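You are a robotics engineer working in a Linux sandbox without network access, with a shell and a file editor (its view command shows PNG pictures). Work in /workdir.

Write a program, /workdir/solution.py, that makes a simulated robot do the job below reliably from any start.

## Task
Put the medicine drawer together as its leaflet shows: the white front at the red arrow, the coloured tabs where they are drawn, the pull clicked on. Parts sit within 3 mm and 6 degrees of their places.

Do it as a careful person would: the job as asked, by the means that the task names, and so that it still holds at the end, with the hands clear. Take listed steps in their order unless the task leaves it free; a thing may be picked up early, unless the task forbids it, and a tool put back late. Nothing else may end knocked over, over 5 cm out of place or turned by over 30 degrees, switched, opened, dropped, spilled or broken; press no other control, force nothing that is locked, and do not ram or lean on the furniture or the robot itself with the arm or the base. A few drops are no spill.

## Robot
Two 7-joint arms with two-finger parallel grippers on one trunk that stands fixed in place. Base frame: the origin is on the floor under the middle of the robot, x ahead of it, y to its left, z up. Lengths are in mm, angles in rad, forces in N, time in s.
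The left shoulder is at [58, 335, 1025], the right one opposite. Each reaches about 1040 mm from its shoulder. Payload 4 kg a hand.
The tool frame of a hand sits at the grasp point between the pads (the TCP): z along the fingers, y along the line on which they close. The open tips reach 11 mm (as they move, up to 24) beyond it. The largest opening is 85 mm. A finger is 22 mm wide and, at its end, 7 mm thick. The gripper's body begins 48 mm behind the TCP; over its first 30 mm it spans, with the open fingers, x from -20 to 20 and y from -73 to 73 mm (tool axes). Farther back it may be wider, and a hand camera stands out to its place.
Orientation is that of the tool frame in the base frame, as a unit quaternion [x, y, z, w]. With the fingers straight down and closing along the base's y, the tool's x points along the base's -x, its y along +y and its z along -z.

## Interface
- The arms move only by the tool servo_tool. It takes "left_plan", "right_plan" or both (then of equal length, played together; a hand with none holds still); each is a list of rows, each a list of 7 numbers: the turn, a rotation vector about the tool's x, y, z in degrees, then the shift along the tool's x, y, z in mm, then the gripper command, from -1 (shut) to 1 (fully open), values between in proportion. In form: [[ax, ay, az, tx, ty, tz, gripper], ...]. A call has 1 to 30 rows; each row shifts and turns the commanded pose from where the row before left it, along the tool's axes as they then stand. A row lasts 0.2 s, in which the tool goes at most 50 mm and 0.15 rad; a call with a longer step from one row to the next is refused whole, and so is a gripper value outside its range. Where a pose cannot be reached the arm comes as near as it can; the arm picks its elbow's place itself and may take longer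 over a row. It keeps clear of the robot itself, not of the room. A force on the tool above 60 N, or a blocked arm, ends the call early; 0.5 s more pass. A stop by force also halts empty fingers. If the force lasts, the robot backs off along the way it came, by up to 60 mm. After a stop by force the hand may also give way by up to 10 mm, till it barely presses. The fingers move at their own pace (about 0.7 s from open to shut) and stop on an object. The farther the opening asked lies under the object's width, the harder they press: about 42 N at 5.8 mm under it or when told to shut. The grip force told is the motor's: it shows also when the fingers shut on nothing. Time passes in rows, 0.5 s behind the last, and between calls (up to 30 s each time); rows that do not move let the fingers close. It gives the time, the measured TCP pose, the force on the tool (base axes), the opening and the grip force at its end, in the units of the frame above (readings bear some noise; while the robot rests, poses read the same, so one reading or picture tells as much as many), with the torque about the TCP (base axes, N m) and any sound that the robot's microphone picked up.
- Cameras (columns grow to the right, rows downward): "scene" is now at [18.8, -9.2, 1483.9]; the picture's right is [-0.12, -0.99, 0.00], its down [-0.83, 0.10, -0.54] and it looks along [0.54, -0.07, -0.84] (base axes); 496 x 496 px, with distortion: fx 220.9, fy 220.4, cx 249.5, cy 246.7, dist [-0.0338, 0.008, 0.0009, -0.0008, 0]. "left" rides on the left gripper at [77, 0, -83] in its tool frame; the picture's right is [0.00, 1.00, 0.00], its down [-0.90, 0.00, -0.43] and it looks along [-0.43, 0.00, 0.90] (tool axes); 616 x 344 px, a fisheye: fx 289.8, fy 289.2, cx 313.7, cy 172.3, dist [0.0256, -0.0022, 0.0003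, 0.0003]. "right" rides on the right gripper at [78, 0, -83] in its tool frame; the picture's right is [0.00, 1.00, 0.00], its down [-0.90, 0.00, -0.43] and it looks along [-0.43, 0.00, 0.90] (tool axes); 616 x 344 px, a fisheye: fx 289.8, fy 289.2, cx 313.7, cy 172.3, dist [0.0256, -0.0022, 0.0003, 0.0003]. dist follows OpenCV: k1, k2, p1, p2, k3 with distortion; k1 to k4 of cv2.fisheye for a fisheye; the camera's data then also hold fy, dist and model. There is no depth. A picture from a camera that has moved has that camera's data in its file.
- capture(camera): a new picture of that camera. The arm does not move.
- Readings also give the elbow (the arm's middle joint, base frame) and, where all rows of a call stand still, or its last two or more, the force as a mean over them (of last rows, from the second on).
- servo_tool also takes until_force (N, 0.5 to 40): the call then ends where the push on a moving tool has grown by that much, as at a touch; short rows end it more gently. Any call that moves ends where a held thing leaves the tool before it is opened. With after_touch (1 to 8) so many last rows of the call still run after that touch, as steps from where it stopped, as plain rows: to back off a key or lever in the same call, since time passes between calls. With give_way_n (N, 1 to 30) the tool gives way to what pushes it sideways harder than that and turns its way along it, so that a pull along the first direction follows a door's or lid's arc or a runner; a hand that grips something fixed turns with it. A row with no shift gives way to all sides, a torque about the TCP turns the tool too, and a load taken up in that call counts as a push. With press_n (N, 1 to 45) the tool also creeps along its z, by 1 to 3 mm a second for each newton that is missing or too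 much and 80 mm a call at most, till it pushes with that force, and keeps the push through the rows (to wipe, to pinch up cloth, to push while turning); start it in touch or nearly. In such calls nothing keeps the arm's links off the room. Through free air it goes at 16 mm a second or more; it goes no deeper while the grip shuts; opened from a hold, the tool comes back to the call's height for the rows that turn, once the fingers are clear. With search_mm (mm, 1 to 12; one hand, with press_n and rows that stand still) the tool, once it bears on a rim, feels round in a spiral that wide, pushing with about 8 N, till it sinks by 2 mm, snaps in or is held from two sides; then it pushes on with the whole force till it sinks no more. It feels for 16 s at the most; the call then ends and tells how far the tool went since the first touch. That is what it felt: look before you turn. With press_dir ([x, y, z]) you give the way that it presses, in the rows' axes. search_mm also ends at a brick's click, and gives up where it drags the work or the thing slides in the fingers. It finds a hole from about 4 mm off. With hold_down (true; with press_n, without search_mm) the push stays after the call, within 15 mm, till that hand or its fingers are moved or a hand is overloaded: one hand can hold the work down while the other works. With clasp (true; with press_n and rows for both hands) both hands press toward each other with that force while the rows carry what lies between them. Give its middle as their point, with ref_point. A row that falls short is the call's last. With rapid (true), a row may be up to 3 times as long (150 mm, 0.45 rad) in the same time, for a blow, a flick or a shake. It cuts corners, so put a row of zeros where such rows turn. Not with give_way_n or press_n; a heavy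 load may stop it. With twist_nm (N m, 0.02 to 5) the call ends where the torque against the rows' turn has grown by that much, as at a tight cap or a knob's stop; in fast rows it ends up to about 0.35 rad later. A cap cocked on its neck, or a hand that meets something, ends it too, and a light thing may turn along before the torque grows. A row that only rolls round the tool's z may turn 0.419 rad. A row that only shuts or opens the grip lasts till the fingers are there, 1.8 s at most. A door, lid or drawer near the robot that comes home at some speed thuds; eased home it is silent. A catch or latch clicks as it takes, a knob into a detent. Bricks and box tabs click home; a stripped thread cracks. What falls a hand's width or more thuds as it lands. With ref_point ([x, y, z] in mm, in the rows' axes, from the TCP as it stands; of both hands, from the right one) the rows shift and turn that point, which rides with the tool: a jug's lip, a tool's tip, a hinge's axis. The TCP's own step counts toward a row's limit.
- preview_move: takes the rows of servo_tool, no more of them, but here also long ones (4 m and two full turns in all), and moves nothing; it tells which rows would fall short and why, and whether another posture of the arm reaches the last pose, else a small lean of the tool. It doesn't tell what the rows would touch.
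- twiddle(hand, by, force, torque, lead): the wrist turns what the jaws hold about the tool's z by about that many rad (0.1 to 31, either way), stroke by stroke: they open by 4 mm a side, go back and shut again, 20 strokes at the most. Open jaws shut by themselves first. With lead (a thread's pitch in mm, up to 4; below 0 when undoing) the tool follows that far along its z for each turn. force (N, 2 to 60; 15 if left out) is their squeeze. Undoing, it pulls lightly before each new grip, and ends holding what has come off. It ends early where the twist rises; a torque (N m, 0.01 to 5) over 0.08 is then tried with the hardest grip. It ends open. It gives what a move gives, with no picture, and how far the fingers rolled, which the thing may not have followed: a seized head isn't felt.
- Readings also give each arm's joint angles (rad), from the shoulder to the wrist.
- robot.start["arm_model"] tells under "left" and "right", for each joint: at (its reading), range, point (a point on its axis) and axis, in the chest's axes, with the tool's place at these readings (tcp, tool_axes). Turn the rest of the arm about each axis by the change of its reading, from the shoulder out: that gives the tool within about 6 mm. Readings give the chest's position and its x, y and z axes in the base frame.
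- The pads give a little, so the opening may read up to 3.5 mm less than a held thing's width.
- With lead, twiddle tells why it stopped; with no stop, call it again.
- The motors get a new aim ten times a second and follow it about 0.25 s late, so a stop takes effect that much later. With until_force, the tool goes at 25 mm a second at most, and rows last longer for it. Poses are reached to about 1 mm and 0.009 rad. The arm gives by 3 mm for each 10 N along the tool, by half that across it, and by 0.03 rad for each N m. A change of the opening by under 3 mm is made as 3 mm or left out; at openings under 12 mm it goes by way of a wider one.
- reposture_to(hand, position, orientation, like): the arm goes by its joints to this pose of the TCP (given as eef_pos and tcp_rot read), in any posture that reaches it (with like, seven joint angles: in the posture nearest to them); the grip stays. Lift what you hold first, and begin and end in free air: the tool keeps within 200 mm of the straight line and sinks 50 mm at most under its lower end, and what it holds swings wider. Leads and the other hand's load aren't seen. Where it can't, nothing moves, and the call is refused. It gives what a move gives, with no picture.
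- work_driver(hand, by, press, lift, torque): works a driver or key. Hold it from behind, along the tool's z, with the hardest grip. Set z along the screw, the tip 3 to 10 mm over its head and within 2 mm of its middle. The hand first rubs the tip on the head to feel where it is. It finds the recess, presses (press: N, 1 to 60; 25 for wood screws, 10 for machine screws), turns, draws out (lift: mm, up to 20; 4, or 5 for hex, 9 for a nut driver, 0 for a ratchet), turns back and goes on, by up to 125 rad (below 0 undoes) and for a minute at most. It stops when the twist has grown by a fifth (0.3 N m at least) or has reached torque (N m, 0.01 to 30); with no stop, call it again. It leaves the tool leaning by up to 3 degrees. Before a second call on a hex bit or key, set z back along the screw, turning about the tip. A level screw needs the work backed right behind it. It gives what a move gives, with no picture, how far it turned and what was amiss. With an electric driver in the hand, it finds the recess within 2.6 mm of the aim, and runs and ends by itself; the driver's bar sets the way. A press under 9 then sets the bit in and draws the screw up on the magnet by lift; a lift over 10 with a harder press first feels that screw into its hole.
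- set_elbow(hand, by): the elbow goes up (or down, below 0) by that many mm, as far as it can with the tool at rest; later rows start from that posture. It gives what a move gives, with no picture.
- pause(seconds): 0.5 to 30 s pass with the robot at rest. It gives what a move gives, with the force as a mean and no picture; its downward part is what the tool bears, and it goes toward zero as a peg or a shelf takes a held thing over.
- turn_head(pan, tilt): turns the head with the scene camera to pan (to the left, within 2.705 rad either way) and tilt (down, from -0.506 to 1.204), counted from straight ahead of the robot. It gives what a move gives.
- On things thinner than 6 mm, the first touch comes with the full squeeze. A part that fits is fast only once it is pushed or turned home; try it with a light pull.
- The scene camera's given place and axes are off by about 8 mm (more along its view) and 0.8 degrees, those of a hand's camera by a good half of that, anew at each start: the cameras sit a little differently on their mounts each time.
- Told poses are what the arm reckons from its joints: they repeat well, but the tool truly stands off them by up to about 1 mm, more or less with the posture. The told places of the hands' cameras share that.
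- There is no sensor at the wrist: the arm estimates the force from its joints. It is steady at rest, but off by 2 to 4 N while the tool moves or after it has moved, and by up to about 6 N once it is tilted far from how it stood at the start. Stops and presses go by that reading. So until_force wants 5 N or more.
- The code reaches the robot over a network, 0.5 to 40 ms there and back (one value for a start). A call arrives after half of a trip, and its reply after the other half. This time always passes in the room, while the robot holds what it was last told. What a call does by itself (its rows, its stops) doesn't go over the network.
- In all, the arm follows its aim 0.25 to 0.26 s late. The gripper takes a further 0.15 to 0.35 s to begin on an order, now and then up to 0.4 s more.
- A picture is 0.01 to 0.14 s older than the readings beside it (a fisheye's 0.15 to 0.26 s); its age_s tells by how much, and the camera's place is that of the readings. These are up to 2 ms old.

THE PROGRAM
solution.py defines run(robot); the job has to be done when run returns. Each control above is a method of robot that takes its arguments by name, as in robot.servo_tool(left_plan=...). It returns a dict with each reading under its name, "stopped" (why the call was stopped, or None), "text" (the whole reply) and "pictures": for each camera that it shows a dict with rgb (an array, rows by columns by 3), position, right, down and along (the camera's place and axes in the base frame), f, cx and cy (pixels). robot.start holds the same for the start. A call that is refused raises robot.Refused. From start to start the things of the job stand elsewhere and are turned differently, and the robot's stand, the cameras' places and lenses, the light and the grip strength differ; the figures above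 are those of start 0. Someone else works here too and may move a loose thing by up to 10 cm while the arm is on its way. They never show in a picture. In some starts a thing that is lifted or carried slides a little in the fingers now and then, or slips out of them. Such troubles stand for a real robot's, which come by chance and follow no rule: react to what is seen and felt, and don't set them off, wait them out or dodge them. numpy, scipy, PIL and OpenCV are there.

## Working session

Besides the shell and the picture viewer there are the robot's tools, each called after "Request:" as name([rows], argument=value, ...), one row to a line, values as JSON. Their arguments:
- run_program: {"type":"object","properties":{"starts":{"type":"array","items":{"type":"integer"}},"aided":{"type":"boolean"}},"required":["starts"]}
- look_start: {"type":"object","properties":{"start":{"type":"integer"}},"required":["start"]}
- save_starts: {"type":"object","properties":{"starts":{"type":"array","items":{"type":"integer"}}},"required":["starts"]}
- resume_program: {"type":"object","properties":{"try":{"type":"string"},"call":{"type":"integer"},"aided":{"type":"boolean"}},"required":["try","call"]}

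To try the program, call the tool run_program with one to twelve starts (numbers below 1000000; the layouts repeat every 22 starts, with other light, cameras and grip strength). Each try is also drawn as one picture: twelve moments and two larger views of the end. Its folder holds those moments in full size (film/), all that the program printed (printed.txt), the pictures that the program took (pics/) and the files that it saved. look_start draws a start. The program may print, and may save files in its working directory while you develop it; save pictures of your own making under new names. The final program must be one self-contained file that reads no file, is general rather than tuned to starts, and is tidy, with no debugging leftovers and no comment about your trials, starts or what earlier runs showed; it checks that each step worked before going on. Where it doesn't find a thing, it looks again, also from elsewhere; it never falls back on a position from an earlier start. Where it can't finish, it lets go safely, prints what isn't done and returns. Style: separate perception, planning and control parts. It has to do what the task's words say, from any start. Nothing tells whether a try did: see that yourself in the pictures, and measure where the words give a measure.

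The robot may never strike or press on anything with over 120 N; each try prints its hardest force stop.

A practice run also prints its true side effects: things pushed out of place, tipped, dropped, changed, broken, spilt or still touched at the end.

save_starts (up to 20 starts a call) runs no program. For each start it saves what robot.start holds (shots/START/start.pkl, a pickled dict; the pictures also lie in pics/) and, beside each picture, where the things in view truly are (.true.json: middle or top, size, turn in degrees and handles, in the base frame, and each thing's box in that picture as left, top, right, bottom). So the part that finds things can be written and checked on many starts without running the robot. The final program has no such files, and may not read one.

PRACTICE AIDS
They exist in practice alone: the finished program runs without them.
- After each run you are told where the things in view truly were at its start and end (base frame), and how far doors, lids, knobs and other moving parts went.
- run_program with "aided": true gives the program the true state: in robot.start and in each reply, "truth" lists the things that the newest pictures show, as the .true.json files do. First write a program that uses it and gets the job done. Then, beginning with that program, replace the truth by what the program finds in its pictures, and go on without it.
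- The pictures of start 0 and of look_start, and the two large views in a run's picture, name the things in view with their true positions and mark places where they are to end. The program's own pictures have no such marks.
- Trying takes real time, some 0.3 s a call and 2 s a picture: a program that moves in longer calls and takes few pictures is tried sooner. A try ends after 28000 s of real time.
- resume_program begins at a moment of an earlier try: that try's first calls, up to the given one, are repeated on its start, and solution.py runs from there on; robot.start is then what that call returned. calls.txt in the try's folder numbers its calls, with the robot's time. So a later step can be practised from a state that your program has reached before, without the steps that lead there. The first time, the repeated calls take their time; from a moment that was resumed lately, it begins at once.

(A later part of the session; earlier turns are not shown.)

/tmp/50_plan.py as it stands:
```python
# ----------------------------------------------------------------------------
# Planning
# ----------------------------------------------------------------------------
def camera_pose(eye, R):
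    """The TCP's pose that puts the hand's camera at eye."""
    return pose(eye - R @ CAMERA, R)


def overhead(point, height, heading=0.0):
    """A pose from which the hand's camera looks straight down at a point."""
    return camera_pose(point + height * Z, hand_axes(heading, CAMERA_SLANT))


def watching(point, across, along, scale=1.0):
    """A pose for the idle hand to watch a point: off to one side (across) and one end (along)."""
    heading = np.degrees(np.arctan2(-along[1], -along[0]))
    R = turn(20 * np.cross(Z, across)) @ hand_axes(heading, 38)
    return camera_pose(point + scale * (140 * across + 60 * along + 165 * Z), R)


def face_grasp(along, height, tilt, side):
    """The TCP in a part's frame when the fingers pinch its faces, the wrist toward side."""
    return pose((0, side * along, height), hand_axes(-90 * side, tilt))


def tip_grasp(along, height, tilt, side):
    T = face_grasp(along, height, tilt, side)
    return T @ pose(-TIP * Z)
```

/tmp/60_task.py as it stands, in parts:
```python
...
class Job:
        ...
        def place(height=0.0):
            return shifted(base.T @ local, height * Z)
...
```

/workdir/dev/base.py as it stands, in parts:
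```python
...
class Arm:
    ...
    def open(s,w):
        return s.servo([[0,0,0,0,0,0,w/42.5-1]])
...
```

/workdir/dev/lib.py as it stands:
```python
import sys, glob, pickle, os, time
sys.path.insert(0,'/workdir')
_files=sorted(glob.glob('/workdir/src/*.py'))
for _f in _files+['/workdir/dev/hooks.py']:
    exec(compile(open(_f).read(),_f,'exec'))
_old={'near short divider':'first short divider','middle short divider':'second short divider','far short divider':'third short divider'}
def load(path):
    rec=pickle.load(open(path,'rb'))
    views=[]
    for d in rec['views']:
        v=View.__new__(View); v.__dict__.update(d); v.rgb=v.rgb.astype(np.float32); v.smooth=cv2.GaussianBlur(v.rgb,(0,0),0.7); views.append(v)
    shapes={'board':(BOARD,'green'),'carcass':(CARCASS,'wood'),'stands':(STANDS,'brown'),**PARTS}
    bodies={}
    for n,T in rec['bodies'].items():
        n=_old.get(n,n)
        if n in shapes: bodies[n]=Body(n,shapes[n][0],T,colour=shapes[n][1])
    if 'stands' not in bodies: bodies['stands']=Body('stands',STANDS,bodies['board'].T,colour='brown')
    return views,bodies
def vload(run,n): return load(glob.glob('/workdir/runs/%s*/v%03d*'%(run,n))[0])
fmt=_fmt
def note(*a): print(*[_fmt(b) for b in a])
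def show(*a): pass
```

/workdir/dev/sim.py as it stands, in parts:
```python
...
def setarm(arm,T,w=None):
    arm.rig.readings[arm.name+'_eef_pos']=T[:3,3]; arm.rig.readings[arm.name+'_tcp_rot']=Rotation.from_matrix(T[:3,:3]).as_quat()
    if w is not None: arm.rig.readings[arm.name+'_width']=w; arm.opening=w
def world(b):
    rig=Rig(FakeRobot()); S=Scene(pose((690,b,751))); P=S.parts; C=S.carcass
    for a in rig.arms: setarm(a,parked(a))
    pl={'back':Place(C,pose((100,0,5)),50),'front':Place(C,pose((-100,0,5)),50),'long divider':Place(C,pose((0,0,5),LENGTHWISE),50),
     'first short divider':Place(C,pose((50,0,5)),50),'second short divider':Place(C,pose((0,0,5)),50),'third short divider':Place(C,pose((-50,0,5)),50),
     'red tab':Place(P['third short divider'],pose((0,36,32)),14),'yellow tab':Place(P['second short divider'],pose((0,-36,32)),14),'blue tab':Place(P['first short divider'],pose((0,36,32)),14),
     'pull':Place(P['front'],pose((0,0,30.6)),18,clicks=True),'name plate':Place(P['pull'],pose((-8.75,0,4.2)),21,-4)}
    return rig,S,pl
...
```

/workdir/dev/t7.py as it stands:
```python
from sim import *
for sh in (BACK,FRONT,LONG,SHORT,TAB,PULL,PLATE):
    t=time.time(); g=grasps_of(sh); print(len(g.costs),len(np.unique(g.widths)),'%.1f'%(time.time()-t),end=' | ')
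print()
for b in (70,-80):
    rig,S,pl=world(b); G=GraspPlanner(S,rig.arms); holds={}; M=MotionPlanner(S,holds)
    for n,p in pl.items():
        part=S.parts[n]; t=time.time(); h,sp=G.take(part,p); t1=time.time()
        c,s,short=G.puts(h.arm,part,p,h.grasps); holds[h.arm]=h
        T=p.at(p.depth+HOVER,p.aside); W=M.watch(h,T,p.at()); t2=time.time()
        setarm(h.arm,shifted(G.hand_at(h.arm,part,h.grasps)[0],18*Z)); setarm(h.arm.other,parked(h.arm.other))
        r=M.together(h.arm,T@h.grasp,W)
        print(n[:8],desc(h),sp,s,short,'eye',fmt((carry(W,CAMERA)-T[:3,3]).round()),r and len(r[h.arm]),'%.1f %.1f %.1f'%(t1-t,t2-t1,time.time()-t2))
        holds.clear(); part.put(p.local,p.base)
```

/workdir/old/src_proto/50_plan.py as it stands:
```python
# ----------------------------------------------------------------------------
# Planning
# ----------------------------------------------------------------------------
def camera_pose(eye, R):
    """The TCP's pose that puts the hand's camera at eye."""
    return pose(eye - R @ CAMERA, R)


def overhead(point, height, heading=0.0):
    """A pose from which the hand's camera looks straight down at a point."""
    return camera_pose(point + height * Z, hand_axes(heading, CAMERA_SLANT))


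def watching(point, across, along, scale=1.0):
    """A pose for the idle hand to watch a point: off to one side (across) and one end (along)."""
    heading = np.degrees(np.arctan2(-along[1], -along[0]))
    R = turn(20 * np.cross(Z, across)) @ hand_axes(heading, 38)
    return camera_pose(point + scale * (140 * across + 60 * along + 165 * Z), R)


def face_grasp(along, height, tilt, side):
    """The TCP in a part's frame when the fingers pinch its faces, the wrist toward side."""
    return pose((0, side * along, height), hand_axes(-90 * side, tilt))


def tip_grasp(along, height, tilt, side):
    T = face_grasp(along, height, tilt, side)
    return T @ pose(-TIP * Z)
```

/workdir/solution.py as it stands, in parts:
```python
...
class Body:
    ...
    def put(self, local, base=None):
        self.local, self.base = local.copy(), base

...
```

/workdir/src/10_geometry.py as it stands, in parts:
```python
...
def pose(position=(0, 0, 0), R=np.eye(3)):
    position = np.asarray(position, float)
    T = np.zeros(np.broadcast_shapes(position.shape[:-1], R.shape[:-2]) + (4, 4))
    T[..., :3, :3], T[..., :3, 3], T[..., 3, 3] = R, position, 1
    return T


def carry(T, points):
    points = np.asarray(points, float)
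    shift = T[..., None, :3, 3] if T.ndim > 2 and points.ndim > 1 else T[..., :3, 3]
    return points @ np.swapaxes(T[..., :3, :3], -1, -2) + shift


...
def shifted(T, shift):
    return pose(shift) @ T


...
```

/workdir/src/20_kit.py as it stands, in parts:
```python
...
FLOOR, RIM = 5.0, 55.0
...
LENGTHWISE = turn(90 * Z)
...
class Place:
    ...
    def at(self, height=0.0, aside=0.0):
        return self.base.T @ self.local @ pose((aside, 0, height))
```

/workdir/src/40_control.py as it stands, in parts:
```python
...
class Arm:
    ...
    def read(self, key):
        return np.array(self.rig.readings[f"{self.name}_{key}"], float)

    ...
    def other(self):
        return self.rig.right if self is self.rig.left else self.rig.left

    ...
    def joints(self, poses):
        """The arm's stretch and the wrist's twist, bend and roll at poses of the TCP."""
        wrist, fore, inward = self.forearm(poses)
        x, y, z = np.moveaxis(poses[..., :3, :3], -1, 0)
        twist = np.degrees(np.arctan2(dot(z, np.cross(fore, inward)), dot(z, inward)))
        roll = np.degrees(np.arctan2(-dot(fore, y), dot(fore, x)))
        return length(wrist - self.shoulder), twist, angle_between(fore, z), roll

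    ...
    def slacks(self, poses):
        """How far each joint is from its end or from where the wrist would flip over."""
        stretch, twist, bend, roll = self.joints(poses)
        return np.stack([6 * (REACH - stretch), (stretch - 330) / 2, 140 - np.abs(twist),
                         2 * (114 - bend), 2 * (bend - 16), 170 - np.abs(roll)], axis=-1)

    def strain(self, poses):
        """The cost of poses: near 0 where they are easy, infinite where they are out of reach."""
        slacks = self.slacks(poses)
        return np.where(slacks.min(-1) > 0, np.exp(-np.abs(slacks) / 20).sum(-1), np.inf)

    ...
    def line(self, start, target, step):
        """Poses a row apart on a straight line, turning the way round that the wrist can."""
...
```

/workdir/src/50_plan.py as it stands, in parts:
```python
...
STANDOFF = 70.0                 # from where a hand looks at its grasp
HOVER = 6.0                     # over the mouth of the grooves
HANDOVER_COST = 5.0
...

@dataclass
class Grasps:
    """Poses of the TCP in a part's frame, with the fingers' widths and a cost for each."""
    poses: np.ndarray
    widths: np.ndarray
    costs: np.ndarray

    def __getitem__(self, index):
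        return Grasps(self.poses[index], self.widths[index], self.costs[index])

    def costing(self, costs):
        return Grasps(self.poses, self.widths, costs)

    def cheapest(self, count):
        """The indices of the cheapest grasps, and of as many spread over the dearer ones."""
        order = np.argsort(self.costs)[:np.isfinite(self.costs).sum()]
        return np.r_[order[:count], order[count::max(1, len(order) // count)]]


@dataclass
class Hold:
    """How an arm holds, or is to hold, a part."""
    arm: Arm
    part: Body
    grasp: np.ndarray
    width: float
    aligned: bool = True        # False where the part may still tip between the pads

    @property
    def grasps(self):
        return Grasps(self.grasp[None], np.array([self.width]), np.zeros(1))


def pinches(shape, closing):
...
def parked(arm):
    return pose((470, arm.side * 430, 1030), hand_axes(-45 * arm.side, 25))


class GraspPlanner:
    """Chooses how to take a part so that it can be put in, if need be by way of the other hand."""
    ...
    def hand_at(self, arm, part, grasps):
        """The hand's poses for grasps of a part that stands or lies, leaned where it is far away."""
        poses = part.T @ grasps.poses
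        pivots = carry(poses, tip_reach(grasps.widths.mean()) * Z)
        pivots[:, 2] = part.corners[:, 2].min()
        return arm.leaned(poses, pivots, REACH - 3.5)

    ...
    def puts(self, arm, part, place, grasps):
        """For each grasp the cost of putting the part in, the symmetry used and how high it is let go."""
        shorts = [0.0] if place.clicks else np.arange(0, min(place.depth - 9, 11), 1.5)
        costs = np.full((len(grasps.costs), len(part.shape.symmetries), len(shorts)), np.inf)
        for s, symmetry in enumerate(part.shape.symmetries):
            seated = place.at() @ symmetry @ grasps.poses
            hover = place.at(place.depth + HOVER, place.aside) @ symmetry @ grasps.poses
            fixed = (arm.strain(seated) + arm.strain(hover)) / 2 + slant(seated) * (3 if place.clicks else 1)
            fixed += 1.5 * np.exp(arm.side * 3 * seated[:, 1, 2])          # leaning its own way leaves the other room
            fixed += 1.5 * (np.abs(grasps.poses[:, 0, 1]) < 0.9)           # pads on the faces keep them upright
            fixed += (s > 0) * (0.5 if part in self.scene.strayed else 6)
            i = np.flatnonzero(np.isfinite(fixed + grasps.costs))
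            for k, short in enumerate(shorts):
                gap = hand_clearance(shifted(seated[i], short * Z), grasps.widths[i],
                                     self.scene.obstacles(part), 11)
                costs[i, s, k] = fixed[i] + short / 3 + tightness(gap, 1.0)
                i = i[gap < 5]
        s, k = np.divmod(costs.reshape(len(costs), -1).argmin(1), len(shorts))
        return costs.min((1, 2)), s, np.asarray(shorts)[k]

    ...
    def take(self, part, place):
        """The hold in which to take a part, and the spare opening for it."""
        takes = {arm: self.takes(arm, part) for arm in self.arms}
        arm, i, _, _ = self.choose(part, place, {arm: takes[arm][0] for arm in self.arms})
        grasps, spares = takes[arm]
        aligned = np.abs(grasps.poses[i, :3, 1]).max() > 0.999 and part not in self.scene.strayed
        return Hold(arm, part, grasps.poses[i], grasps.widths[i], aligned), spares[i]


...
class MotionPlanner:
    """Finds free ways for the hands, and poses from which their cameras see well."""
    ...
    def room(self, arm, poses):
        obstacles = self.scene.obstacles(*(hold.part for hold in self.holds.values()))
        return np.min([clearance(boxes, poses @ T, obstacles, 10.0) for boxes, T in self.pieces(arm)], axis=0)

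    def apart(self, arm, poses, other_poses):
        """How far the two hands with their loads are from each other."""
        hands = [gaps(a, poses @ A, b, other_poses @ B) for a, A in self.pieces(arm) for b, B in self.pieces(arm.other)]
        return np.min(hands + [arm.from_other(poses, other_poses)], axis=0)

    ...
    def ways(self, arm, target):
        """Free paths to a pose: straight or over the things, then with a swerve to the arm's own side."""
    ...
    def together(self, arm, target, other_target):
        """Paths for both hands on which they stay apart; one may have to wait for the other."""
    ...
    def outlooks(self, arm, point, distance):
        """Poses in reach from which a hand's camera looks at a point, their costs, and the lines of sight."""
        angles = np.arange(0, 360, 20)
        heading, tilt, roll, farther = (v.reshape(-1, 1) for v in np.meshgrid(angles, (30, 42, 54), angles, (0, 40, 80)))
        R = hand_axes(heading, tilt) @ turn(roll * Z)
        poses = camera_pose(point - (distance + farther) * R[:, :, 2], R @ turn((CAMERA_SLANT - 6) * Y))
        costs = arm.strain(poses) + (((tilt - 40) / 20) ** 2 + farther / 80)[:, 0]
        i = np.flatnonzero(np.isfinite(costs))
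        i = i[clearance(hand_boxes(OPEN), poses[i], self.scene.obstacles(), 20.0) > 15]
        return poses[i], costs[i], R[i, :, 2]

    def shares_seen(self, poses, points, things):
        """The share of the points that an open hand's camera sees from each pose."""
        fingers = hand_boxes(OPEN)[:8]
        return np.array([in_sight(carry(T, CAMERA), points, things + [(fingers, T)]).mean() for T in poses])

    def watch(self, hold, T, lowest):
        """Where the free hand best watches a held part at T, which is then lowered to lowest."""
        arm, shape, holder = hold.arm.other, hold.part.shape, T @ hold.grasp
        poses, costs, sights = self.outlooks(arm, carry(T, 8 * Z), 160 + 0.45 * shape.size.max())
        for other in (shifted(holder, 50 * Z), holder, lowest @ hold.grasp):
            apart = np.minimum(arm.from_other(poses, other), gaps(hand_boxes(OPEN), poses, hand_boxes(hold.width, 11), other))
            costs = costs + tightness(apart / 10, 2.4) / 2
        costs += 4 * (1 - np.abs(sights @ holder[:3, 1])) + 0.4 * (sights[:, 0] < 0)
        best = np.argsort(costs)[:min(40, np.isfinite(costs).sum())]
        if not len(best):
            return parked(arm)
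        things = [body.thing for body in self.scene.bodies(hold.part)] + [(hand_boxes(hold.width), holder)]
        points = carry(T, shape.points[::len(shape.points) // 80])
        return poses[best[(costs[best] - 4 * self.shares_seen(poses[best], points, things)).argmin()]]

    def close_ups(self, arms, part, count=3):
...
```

View /workdir/start0/pics/000_scene.png

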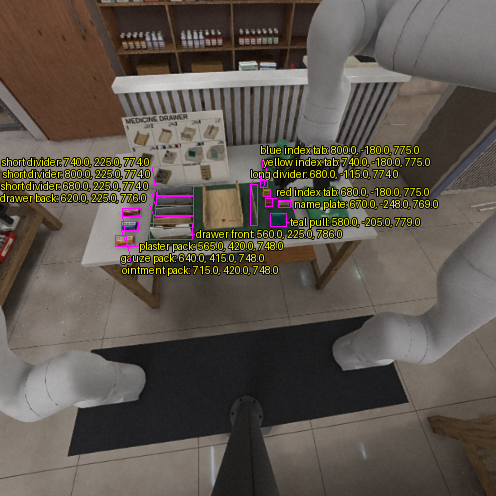

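```bash
cd /workdir/dev && cat > t8.py <<'EOF'
from sim import *
for b in (70,-80):
    rig,S,pl=world(b); G=GraspPlanner(S,rig.arms); holds={}; M=MotionPlanner(S,holds)
    for n,p in pl.items():
        part=S.parts[n]; h,sp=G.take(part,p)
        holds[h.arm]=h
        T=p.at(p.depth+HOVER,p.aside); W=M.watch(h,T,p.at())
        setarm(h.arm,shifted(G.hand_at(h.arm,part,h.grasps)[0],18*Z)); setarm(h.arm.other,parked(h.arm.other))
        r=M.together(h.arm,T@h.grasp,W)
        if r is None:
            a=list(M.ways(h.arm,T@h.grasp)); w=list(M.ways(h.arm.other,W))
            print(n,h.arm.name,len(a),len(w),'room',M.room(h.arm,np.array([h.arm.T,T@h.grasp])),M.room(h.arm.other,W[None]),'slk',h.arm.other.slacks(W),'j',h.arm.other.joints(W), 'apart',M.apart(h.arm,(T@h.grasp)[None],W[None]))
            if not w:
                o=h.arm.other
                ps=np.array(o.line(o.T,W,15)); print(np.round(o.slacks(ps).min(0)),np.round(np.array(o.joints(ps)).T[::3]))
        holds.clear(); part.put(p.local,p.base)
EOF
timeout 500 python3 t8.py | grep -v plans
```

```text
front right 5 0 room [7. 6.] [10.] slk [2107.7    26.11   43.36   64.71  131.29   13.11] j (382.21691675401854, 96.64179228855856, 81.64682300519742, -156.8897750221272) apart [54.48]
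[1703.  -41.   34.   65.  -13.   13.] [[ 450.  -19.   55.   77.]
 [ 395.  -18.   40.   69.]
 [ 344.  -13.   23.   53.]
 [ 300.   33.    9.   -5.]
 [ 267.  -72.   20.  -96.]
 [ 250.  -64.   39. -121.]
 [ 254.  -67.   54. -136.]
 [ 277.  -72.   65. -147.]
 [ 315.  103.   73. -153.]
 [ 364.   98.   80. -156.]]
red tab left 5 0 room [4. 6.] [10.] slk [1817.55   50.29   20.39   78.31  117.69   22.49] j (430.5749101787421, -119.6108033498468, 74.84589978356277, 147.51036010142292) apart [59.26]
[1649.  -30.  -18.   78.  -30.   -9.] [[ 459.   19.   57.  -85.]
 [ 430.   21.   49. -103.]
 [ 402.   23.   41. -121.]
 [ 375.   25.   33. -138.]
 [ 350.   28.   24. -155.]
 [ 327.   30.   14. -173.]
 [ 307.   37.    4.  167.]
 [ 290. -152.    6.  -18.]
 [ 278.   33.   17.  -36.]
 [ 272.   36.   27.  -52.]
 [ 270.   39.   37.  -68.]
 [ 275.   42.   45.  -84.]
 [ 285. -135.   52. -100.]
 [ 300. -132.   58. -117.]
 [ 320. -129.   63. -135.]
 [ 344. -126.   66. -153.]
 [ 370. -124.   70. -172.]
 [ 399. -122.   72.  168.]
 [ 431. -120.   75.  148.]]
name plate right 5 0 room [7.   4.45] [10.] slk [1799.99   51.75   47.61   62.65  133.35    0.61] j (433.5017706269964, 92.38893825971277, 82.67717521399047, -169.39383397754477) apart [53.36]
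[1700.  -30.   33.   63.   -7.    1.] [[ 450.  -18.   54.   76.]
 [ 398.  -16.   39.   63.]
 [ 350.   -7.   23.   41.]
 [ 309.   44.   12.  -24.]
 [ 281.  100.   23.  -97.]
 [ 270.  -71.   39. -125.]
 [ 279.  -72.   53. -142.]
 [ 306.  104.   64. -154.]
 [ 346.   99.   71. -162.]
 [ 397.   95.   78. -167.]]
second short divider left 5 0 room [7. 6.] [10.] slk [1960.46   38.38   36.38   70.26  125.74   21.99] j (406.7565414354981, -103.62454277919359, 78.87162734819859, 148.01135012464772) apart [77.]
[1690.  -22.   26.   70.  -11.   22.] [[ 452.   18.   55.  -77.]
 [ 404.   18.   40.  -67.]
 [ 360.   12.   25.  -51.]
 [ 323.  -27.   11.   -1.]
 [ 297. -100.   18.   85.]
 [ 285. -113.   34.  112.]
 [ 290. -114.   49.  127.]
 [ 311. -111.   60.  137.]
 [ 346. -108.   69.  143.]
 [ 390. -105.   77.  147.]]
third short divider left 5 0 room [6.49 6.  ] [10.] slk [2085.63   27.95   41.97   66.18  129.82   17.7 ] j (385.89419233018907, -98.03361976060486, 80.90847747075142, 152.29502662420367) apart [77.]
[1701.  -33.   32.   66.  -11.   18.] [[ 450.   18.   55.  -77.]
 [ 397.   18.   39.  -68.]
 [ 348.   11.   23.  -50.]
 [ 306.  -38.   11.   12.]
 [ 276.   76.   22.   93.]
 [ 264.   68.   40.  118.]
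 [ 271.   69.   55.  133.]
 [ 296. -106.   66.  143.]
 [ 336. -102.   74.  149.]
 [ 386.  -98.   81.  152.]]
red tab right 5 0 room [4. 6.] [10.] slk [1663.72   63.11   42.23   76.94  119.06   47.79] j (456.2136611361368, 97.76854504541478, 75.52945028975412, -122.21436307870898) apart [64.72]
[1664.  -21.   31.   77.  -11.   47.] [[ 453.  -19.   55.   78.]
 [ 409.  -19.   43.   72.]
 [ 368.  -17.   30.   63.]
 [ 334.   -4.   17.   41.]
 [ 307.   56.   11.  -29.]
 [ 291.  101.   21.  -84.]
 [ 288.  109.   34. -103.]
 [ 299.  109.   46. -113.]
 [ 321.  107.   55. -119.]
 [ 354.  104.   62. -122.]
 [ 394.  101.   68. -123.]
 [ 440.   98.   74. -123.]]
yellow tab right 5 0 room [4. 6.] [10.] slk [1743.25   56.48   20.82   83.81  112.19   27.3 ] j (442.9588877423536, 119.17623989662343, 72.09528814076543, -142.7009363182062) apart [78.99]
[1673.  -22.    2.   84.  -28.   27.] [[ 455.  -19.   56.   78.]
 [ 415.  -22.   45.   75.]
 [ 378.  -24.   33.   71.]
 [ 345.  -26.   20.   66.]
 [ 318.  -22.    6.   54.]
 [ 297.  136.    8. -113.]
 [ 287.  138.   23. -124.]
 [ 287.  136.   36. -131.]
 [ 298.  133.   46. -136.]
 [ 319.  129.   55. -140.]
 [ 350.  126.   62. -142.]
 [ 386.  123.   67. -143.]
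 [ 428.  120.   71. -143.]]
```

```bash
cd /workdir && ls old/src_proto; grep -n "def watching" -A14 old/src_proto/*.py; grep -n "def face_grasp" -A22 old/src_proto/*.py; ls runs | tail -30
```

```text
10_geometry.py
20_kit.py
30_perception.py
40_control.py
50_plan.py
60_task.py
old/src_proto/50_plan.py:14:def watching(point, across, along, scale=1.0):
old/src_proto/50_plan.py-15-    """A pose for the idle hand to watch a point: off to one side (across) and one end (along)."""
old/src_proto/50_plan.py-16-    heading = np.degrees(np.arctan2(-along[1], -along[0]))
old/src_proto/50_plan.py-17-    R = turn(20 * np.cross(Z, across)) @ hand_axes(heading, 38)
old/src_proto/50_plan.py-18-    return camera_pose(point + scale * (140 * across + 60 * along + 165 * Z), R)
old/src_proto/50_plan.py-19-
old/src_proto/50_plan.py-20-
old/src_proto/50_plan.py-21-def face_grasp(along, height, tilt, side):
old/src_proto/50_plan.py-22-    """The TCP in a part's frame when the fingers pinch its faces, the wrist toward side."""
old/src_proto/50_plan.py-23-    return pose((0, side * along, height), hand_axes(-90 * side, tilt))
old/src_proto/50_plan.py-24-
old/src_proto/50_plan.py-25-
old/src_proto/50_plan.py-26-def tip_grasp(along, height, tilt, side):
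old/src_proto/50_plan.py-27-    T = face_grasp(along, height, tilt, side)
old/src_proto/50_plan.py-28-    return T @ pose(-TIP * Z)
old/src_proto/50_plan.py:21:def face_grasp(along, height, tilt, side):
old/src_proto/50_plan.py-22-    """The TCP in a part's frame when the fingers pinch its faces, the wrist toward side."""
old/src_proto/50_plan.py-23-    return pose((0, side * along, height), hand_axes(-90 * side, tilt))
old/src_proto/50_plan.py-24-
old/src_proto/50_plan.py-25-
old/src_proto/50_plan.py-26-def tip_grasp(along, height, tilt, side):
old/src_proto/50_plan.py-27-    T = face_grasp(along, height, tilt, side)
old/src_proto/50_plan.py-28-    return T @ pose(-TIP * Z)
old/src_proto/50_plan.py-29-
old/src_proto/50_plan.py-30-
002_start1
003_start0
004_start0
005_start0
006_start0
007_start17
007_start4
007_start6
007_start9
008_start0
009_start0
010_start0
011_start0
012_start1
013_start0
014_start1
015_start0
016_start2
016_start3
016_start5
016_start6
016_start7
016_start8
017_start3
018_start0
019_start0
```

```bash
cd /workdir && grep -h -E "gripped|board |supports" runs/016_start3/log.txt | cut -c1-200; grep -h "board " runs/016_start*/log.txt | cut -c1-80; for r in 017_start3 018_start0 019_start0; do echo == $r; tail -n 22 runs/$r/log.txt | cut -c1-220; done; cat dev/x1.py
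```

```text
   6.0 board 0.69 [704.48 3.00 738.87]
  16.1 supports [0.85 0.85 0.93 0.90 0.87 0.93 0.94 0.93 0.84 0.96 0.80 0.41 0.37]
  27.0 gripped None 8.20 36.90 [1.80 -0.20 -1.00] [-0.83 0.24 -0.70 0.19 0.05 -0.20] 579.99
  55.5 gripped None 8.20 37.20 [0.40 -0.20 -0.90] [-0.35 0.15 -0.73 0.35 -0.09 0.14] 502.49
  82.5 gripped None 3.90 33.60 [-3.50 0.70 -0.10] [-0.07 -0.53 0.08 -0.12 0.07 0.30] 548.68
 110.1 gripped None 3.90 33.90 [1.10 -0.80 -0.50] [-0.36 0.04 -0.32 -0.13 -0.10 0.13] 628.16
 136.2 gripped None 3.90 32.90 [0.30 1.10 0.30] [-0.23 -0.95 -0.13 -0.02 -0.18 -0.11] 686.18
 162.2 gripped None 3.90 33.50 [0.00 -1.20 -1.80] [0.05 -0.02 -1.06 -0.40 0.02 -0.08] 728.58
 187.6 gripped None 10.90 36.50 [-2.10 0.50 -0.20] [-0.03 0.11 -0.26 0.19 -0.16 -0.13] 619.28
 210.0 gripped None 10.90 36.80 [-0.20 1.00 2.00] [-0.06 0.26 -0.41 0.16 -0.08 -0.01] 680.49
 236.2 gripped None 10.90 37.30 [-0.70 -1.10 3.10] [-0.57 -0.06 -0.79 0.11 0.06 -0.17] 730.26
 258.1 gripped None 14.80 36.90 [-1.30 -1.30 -0.70] [0.63 -0.47 -0.29 -0.18 -0.23 0.05] 522.78
 289.1 gripped None 2.30 30.60 [0.10 0.50 1.30] [-0.10 0.16 -0.45 0.15 -0.14 -0.37] 616.13
   6.0 board 0.70 [700.37 18.42 741.77]
   6.0 board 0.69 [704.48 3.00 738.87]
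   6.0 board 0.63 [695.53 91.31 751.95]
   6.0 board 0.70 [688.28 -14.41 754.24]
   6.0 board 0.65 [706.21 21.66 743.93]
   6.0 board 0.66 [692.40 33.99 742.98]
== 017_start3
 296.1 [584.30 17.70 870.20] [90.08 [5.11 0.25 -0.00]] [0.73 0.90 0.42 1.08 -0.44 1.20 1.26] [308.90 -113.90 1286.00]
 296.1 [481.00 89.00 872.10] [-96.95 [-38.39 -16.93 0.00]] [0.18 0.53 0.04 2.19 -1.61 0.62 3.01] [270.00 298.10 1388.20]
== 018_start0
  11.9 90 1 every row is in reach
  11.9 60 1 every row is in reach
  11.9 45 1 every row is in reach
  11.9 30 1 every row is in reach
  11.9 0 1 every row is in reach
  15.7 [-0.30 -0.21 0.57 0.08 -0.15 -0.06]
== 019_start0
   9.4 board 0.71 [702.14 29.24 751.53]
  13.4 view left [-14.56 -11.23 1.90 -0.29 -0.35 0.40] 0.86
  13.4 view right [-12.87 -3.32 -3.38 -0.33 0.03 0.04] 0.85
  19.4 view left [-8.71 0.61 0.00 0.07 -0.04 0.07] 0.86
  19.4 view right [1.33 8.38 0.05 -0.13 -0.20 -0.04] 0.81
  19.4 kit [690.43 19.97 750.81 0.00 -0.00 0.12] [[-5.01 1.27 2.55 -0.24 -0.36 0.14] [-3.09 7.49 -2.60 -0.37 -0.04 -0.26]]
  19.4 supports [0.87 0.82 0.96 0.88 0.83 0.90 0.93 0.91 0.83 0.94 0.84 0.32 0.92]
  19.4   [v001_survey]
  36.1   [v002_hand]
  36.1 85.30
  38.8   [v003_hand]
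  38.8 46.20
  41.5   [v004_hand]
  41.5 12.20
  58.1   [v005_hand]
  58.1 46.20
  69.2   [v006_plate]
  73.1   [v007_plate]
  81.0   [v008_leaflet]
  81.0   [v009_head]

def _run(robot):
    job = Job(robot); rig = job.rig; L, R = rig.left, rig.right
    job.survey()
    K = job.board.T
    rig.travel({a: [job.parked(a)] for a in rig.arms})
    for heading in (90, 0):
        TL = pose((540, 60, 960), turn(-45 * X) @ hand_axes(heading))
        Rr = hand_axes(-90, -19.5)
        look = Rr @ np.array([-0.43, 0, 0.9])
        TR = camera_pose(carry(TL, (0, 0, -35)) - (175 if heading else 215) * look, Rr)
        R.opening = OPEN
        rig.travel({L: [TL]}); rig.travel({R: [TR]}, rest=2)
        for w in ((85, 46, 12) if heading else (46,)):
            L.grip(w); rig.play({L: [L.row()] * 3})
            v = rig.look(R); show("hand", [v], job.bodies); note(L.width)
            _pk.dump((L.T, L.width), open('h%03d.pkl' % _st['n'], 'wb'))
        rig.travel({R: [job.parked(R)]})
    L.opening = OPEN
    rig.travel({a: [job.parked(a)] for a in rig.arms})
    p = job.parts["name plate"].middle
    for tilt in (55, -10):
        Rr = hand_axes(0, tilt); look = Rr @ np.array([-0.43, 0, 0.9])
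        rig.travel({R: [R.within_reach(camera_pose(p - 190 * look, Rr))]}, rest=2)
        show("plate", [rig.look(R)], job.bodies)
    rig.travel({a: [job.parked(a)] for a in rig.arms})
    rig.travel({L: [pose((720, 180, 950), hand_axes(0, 75))]}, rest=2)
    show("leaflet", [rig.look(L)], job.bodies)
    show("head", [rig.look()], job.bodies)
```

```bash
cd /workdir && python3 -c "
import json,glob
f=glob.glob('shots/3/pics/*scene*.true.json')[0]
d=json.load(open(f))
print(type(d), list(d.keys()) if isinstance(d,dict) else len(d))
print(json.dumps(d)[:1500])"; grep -h -i -E "left the tool" runs/*/log.txt | cut -c1-260 | head -3
```

```text
<class 'dict'> ['time_s', 'things']
{"time_s": 0.0, "things": [{"name": "drawer front", "centre": [560.0, 225.0, 786.0], "size": [147.0, 8.0, 70.0], "yaw": -90.0, "tilt": 0, "foot_top_z": [751.0, 821.0], "box": [199, 249, 234, 263]}, {"name": "drawer back", "centre": [620.0, 225.0, 776.0], "size": [147.0, 8.0, 50.0], "yaw": 90.0, "tilt": 0, "foot_top_z": [751.0, 801.0], "box": [203, 242, 235, 253]}, {"name": "long divider", "centre": [680.0, -115.0, 774.0], "size": [197.0, 4.0, 46.0], "yaw": 0.0, "tilt": 0, "foot_top_z": [751.0, 797.0], "box": [292, 227, 295, 264]}, {"name": "short divider", "centre": [680.0, 225.0, 774.0], "size": [147.0, 4.0, 46.0], "yaw": -90.0, "tilt": 0, "foot_top_z": [751.0, 797.0], "box": [207, 233, 238, 243]}, {"name": "red index tab", "centre": [680.0, -180.0, 775.0], "size": [30.0, 11.0, 32.0], "yaw": -90.0, "tilt": 0, "foot_top_z": [759.0, 791.0], "box": [304, 243, 311, 249]}, {"name": "short divider", "centre": [800.0, 225.0, 774.0], "size": [147.0, 4.0, 46.0], "yaw": -90.0, "tilt": 0, "foot_top_z": [751.0, 797.0], "box": [213, 217, 232, 224]}, {"name": "yellow index tab", "centre": [740.0, -180.0, 775.0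], "size": [30.0, 11.0, 32.0], "yaw": -90.0, "tilt": 0, "foot_top_z": [759.0, 791.0], "box": [303, 233, 310, 239]}, {"name": "short divider", "centre": [740.0, 225.0, 774.0], "size": [147.0, 4.0, 46.0], "yaw": -90.0, "tilt": 0, "foot_top_z": [751.0, 797.0], "box": [209, 225, 239, 234]}, {"name": "blue index tab", "centre": [800.0, -180.0, 775.0], "size": [30.0, 11.0, 32.0], "yaw": -9
 114.7     > servo_tool heard: thud | stopped in row 5 (left hand): the held thing left the tool; the commanded pose is now the measured one
 321.8     > servo_tool stopped in row 3 (right hand): the held thing left the tool; the commanded pose is now the measured one
 113.2     > servo_tool stopped in row 5 (left hand): the held thing left the tool; the commanded pose is now the measured one
```

```bash
cd /workdir && python3 - <<'EOF'
import re
def sub(f,a,b):
    s=open(f).read(); assert s.count(a)==1,(f,a,s.count(a)); open(f,'w').write(s.replace(a,b))
P='src/50_plan.py'
sub(P,"HOVER = 6.0                     # over the mouth of the grooves","HOVER = 13.0                    # over the mouth of the grooves")
sub(P,"""    aligned: bool = True        # False where the part may still tip between the pads

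""","""
""")
sub(P,"fixed += 1.5 * np.exp(arm.side * 3 * seated[:, 1, 2])          #","fixed += np.exp(arm.side * 2.5 * seated[:, 1, 2])              #")
sub(P,"""        aligned = np.abs(grasps.poses[i, :3, 1]).max() > 0.999 and part not in self.scene.strayed
        return Hold(arm, part, grasps.poses[i], grasps.widths[i], aligned), spares[i]
""","""        return Hold(arm, part, grasps.poses[i], grasps.widths[i]), spares[i]
""")
sub(P,"""        costs = arm.strain(poses) + (((tilt - 40) / 20) ** 2 + farther / 80)[:, 0]
""","""        winding = (np.array(arm.joints(poses)).T - arm.joints(parked(arm)))[:, [1, 3]] / (110, 170)
        costs = arm.strain(poses) + dot(winding, winding) + (((tilt - 40) / 20) ** 2 + farther / 80)[:, 0]
""")
sub(P,"""    def watch(self, hold, T, lowest):
        \"\"\"Where the free hand best watches a held part at T, which is then lowered to lowest.\"\"\"
        arm, shape, holder = hold.arm.other, hold.part.shape, T @ hold.grasp
        poses, costs, sights = self.outlooks(arm, carry(T, 8 * Z), 160 + 0.45 * shape.size.max())
        for other in (shifted(holder, 50 * Z), holder, lowest @ hold.grasp):
""","""    def watches(self, hold, place):
        \"\"\"The best poses for the free hand to watch a held part go into its place.\"\"\"
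        arm, shape, T = hold.arm.other, hold.part.shape, place.at(place.depth)
        holder = T @ hold.grasp
        poses, costs, sights = self.outlooks(arm, carry(T, 10 * Z), 160 + 0.45 * shape.size.max())
        for other in (shifted(holder, 50 * Z), holder, place.at() @ hold.grasp):
""")
sub(P,"""        if not len(best):
            return parked(arm)
""","")
sub(P,"""        return poses[best[(costs[best] - 4 * self.shares_seen(poses[best], points, things)).argmin()]]
""","""        return list(poses[best[np.argsort(costs[best] - 4 * self.shares_seen(poses[best], points, things))[:6]]])
""")
K='src/20_kit.py'
s=open(K).read()
i=s.index('@dataclass\nclass Place')
s=s[:i]+'''@dataclass
class Place:
    """Where a part is to end, and how it gets there from above."""
    base: Body
    local: np.ndarray
    depth: float                # from the mouth of its grooves down to its seat
    aside: float = 0.0          # how far along its x it has to come down to the mouth
    clicks: bool = False

    def at(self, height=0.0, aside=0.0):
        return self.base.T @ self.local @ pose((aside, 0, height))


def leaflet(carcass, parts):
    """The leaflet's steps in their order, each as {part: place}."""
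    back, front, long, first, second, third, red, yellow, blue, pull, plate = parts.values()

    def groove(x, R=np.eye(3)):
        return Place(carcass, pose((x, 0, FLOOR), R), RIM - FLOOR)

    def astride(divider, y):
        return Place(divider, pose((0, y, 32)), 14)

    return [{back: groove(100)},
            {front: groove(-100)},
            {long: groove(0, LENGTHWISE)},
            {first: groove(50), second: groove(0), third: groove(-50)},
            {red: astride(third, 36), yellow: astride(second, -36), blue: astride(first, 36)},
            {pull: Place(front, pose((0, 0, 30.6)), 18, clicks=True)},
            {plate: Place(pull, pose((-8.75, 0, 4.2)), 21, aside=-4)}]


'''
open(K,'w').write(s)
EOF
cd dev && python3 - <<'EOF'
s=open('t7.py').read()
s=s.replace("W=M.watch(h,T,p.at())","W=M.watches(h,p)[0]")
open('t7.py','w').write(s)
EOF
timeout 500 python3 t7.py | grep -v plans
```

```text
7716 5 0.3 | 7610 9 0.3 | 7994 5 0.3 | 6500 5 0.3 | 6744 8 0.3 | 7558 10 0.4 | 5824 9 0.3 | 
back l w8.0 tip[0.00 38.00 40.00] z[0.00 -0.71 -0.71] x[0.00 -0.70 0.70] 22.0 [0] [0.] eye [-142.00 -52.00 165.00] 15 0.3 0.1 0.0
front r w8.0 tip[0.00 1.00 30.00] z[0.00 0.26 -0.97] x[0.00 1.00 0.30] 22.0 [0] [0.] eye [-248.00 0.00 177.00] 26 0.4 0.1 0.0
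long div l w4.0 tip[0.00 0.00 25.00] z[0.00 -0.26 -0.97] x[0.00 -1.00 0.30] 22.0 [0] [0.] eye [-35.00 -198.00 143.00] 15 0.6 0.1 0.0
first sh l w4.0 tip[0.00 -33.00 29.00] z[0.00 -0.50 -0.87] x[0.00 -0.90 0.50] 22.0 [0] [0.] eye [-248.00 0.00 177.00] 23 0.5 0.1 0.0
second s l w4.0 tip[0.00 -33.00 29.00] z[0.00 -0.50 -0.87] x[0.00 -0.90 0.50] 22.0 [0] [0.] eye [-248.00 0.00 177.00] 23 0.5 0.1 0.0
third sh l w4.0 tip[0.00 -24.00 25.00] z[0.00 -0.26 -0.97] x[0.00 -1.00 0.30] 22.0 [0] [0.] eye [-248.00 0.00 177.00] 23 0.4 0.1 0.0
red tab r w10.8 tip[0.00 2.00 22.00] z[0.00 0.26 -0.97] x[0.00 1.00 0.30] 22.0 [0] [0.] eye [71.00 122.00 100.00] 13 0.4 0.1 0.0
yellow t r w10.8 tip[0.00 2.00 13.00] z[0.00 0.50 -0.87] x[0.00 0.90 0.50] 22.0 [0] [0.] eye [-25.00 141.00 156.00] 11 0.3 0.1 0.0
blue tab r w10.8 tip[0.00 6.00 27.00] z[0.00 0.71 -0.71] x[0.00 0.70 0.70] 22.0 [0] [0.] eye [-20.00 115.00 127.00] 13 0.2 0.1 0.0
pull l w14.6 tip[0.00 -2.00 29.00] z[0.00 -0.26 -0.97] x[0.00 -1.00 0.30] 22.0 [0] [0.] eye [-204.00 -74.00 154.00] 29 0.4 0.1 0.0
name pla r w2.0 tip[0.00 0.00 30.00] z[0.00 -0.00 -1.00] x[0.00 1.00 -0.00] 22.0 [0] [7.5] eye [-208.00 0.00 151.00] None 0.9 0.2 0.3
back r w8.0 tip[0.00 -14.00 39.00] z[0.00 0.71 -0.71] x[0.00 0.70 0.70] 12.0 [0] [0.] eye [-248.00 0.00 177.00] 23 0.2 0.1 0.0
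front r w8.0 tip[0.00 1.00 30.00] z[0.00 0.26 -0.97] x[0.00 1.00 0.30] 22.0 [0] [0.] eye [-248.00 0.00 177.00] 23 0.4 0.1 0.0
long div r w4.0 tip[0.00 -0.00 21.00] z[0.00 -0.00 -1.00] x[0.00 -1.00 0.00] 22.0 [0] [0.] eye [35.00 198.00 143.00] 13 0.5 0.1 0.0
first sh r w4.0 tip[0.00 33.00 29.00] z[0.00 0.50 -0.87] x[0.00 0.90 0.50] 22.0 [0] [0.] eye [-248.00 0.00 177.00] 23 0.4 0.1 0.0
second s l w4.0 tip[0.00 -33.00 29.00] z[0.00 -0.50 -0.87] x[0.00 -0.90 0.50] 22.0 [0] [0.] eye [-248.00 0.00 177.00] 23 0.4 0.1 0.0
third sh l w4.0 tip[0.00 -33.00 29.00] z[0.00 -0.50 -0.87] x[0.00 -0.90 0.50] 22.0 [0] [0.] eye [-248.00 0.00 177.00] 23 0.2 0.1 0.0
red tab r w10.8 tip[0.00 2.00 22.00] z[0.00 0.26 -0.97] x[0.00 1.00 0.30] 22.0 [0] [0.] eye [71.00 122.00 100.00] 13 0.4 0.1 0.0
yellow t r w10.8 tip[0.00 2.00 22.00] z[0.00 0.26 -0.97] x[0.00 1.00 0.30] 22.0 [0] [0.] eye [30.00 171.00 123.00] 15 0.3 0.1 0.0
blue tab r w10.8 tip[0.00 2.00 22.00] z[0.00 0.26 -0.97] x[0.00 1.00 0.30] 22.0 [0] [0.] eye [30.00 171.00 123.00] 14 0.2 0.1 0.0
pull r w14.6 tip[0.00 2.00 29.00] z[0.00 0.26 -0.97] x[0.00 1.00 0.30] 22.0 [0] [0.] eye [-204.00 74.00 154.00] 29 0.3 0.1 0.0
name pla r w2.0 tip[0.00 0.00 30.00] z[0.00 -0.00 -1.00] x[0.00 1.00 -0.00] 22.0 [0] [7.5] eye [-208.00 0.00 151.00] 43 0.8 0.2 0.1
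```

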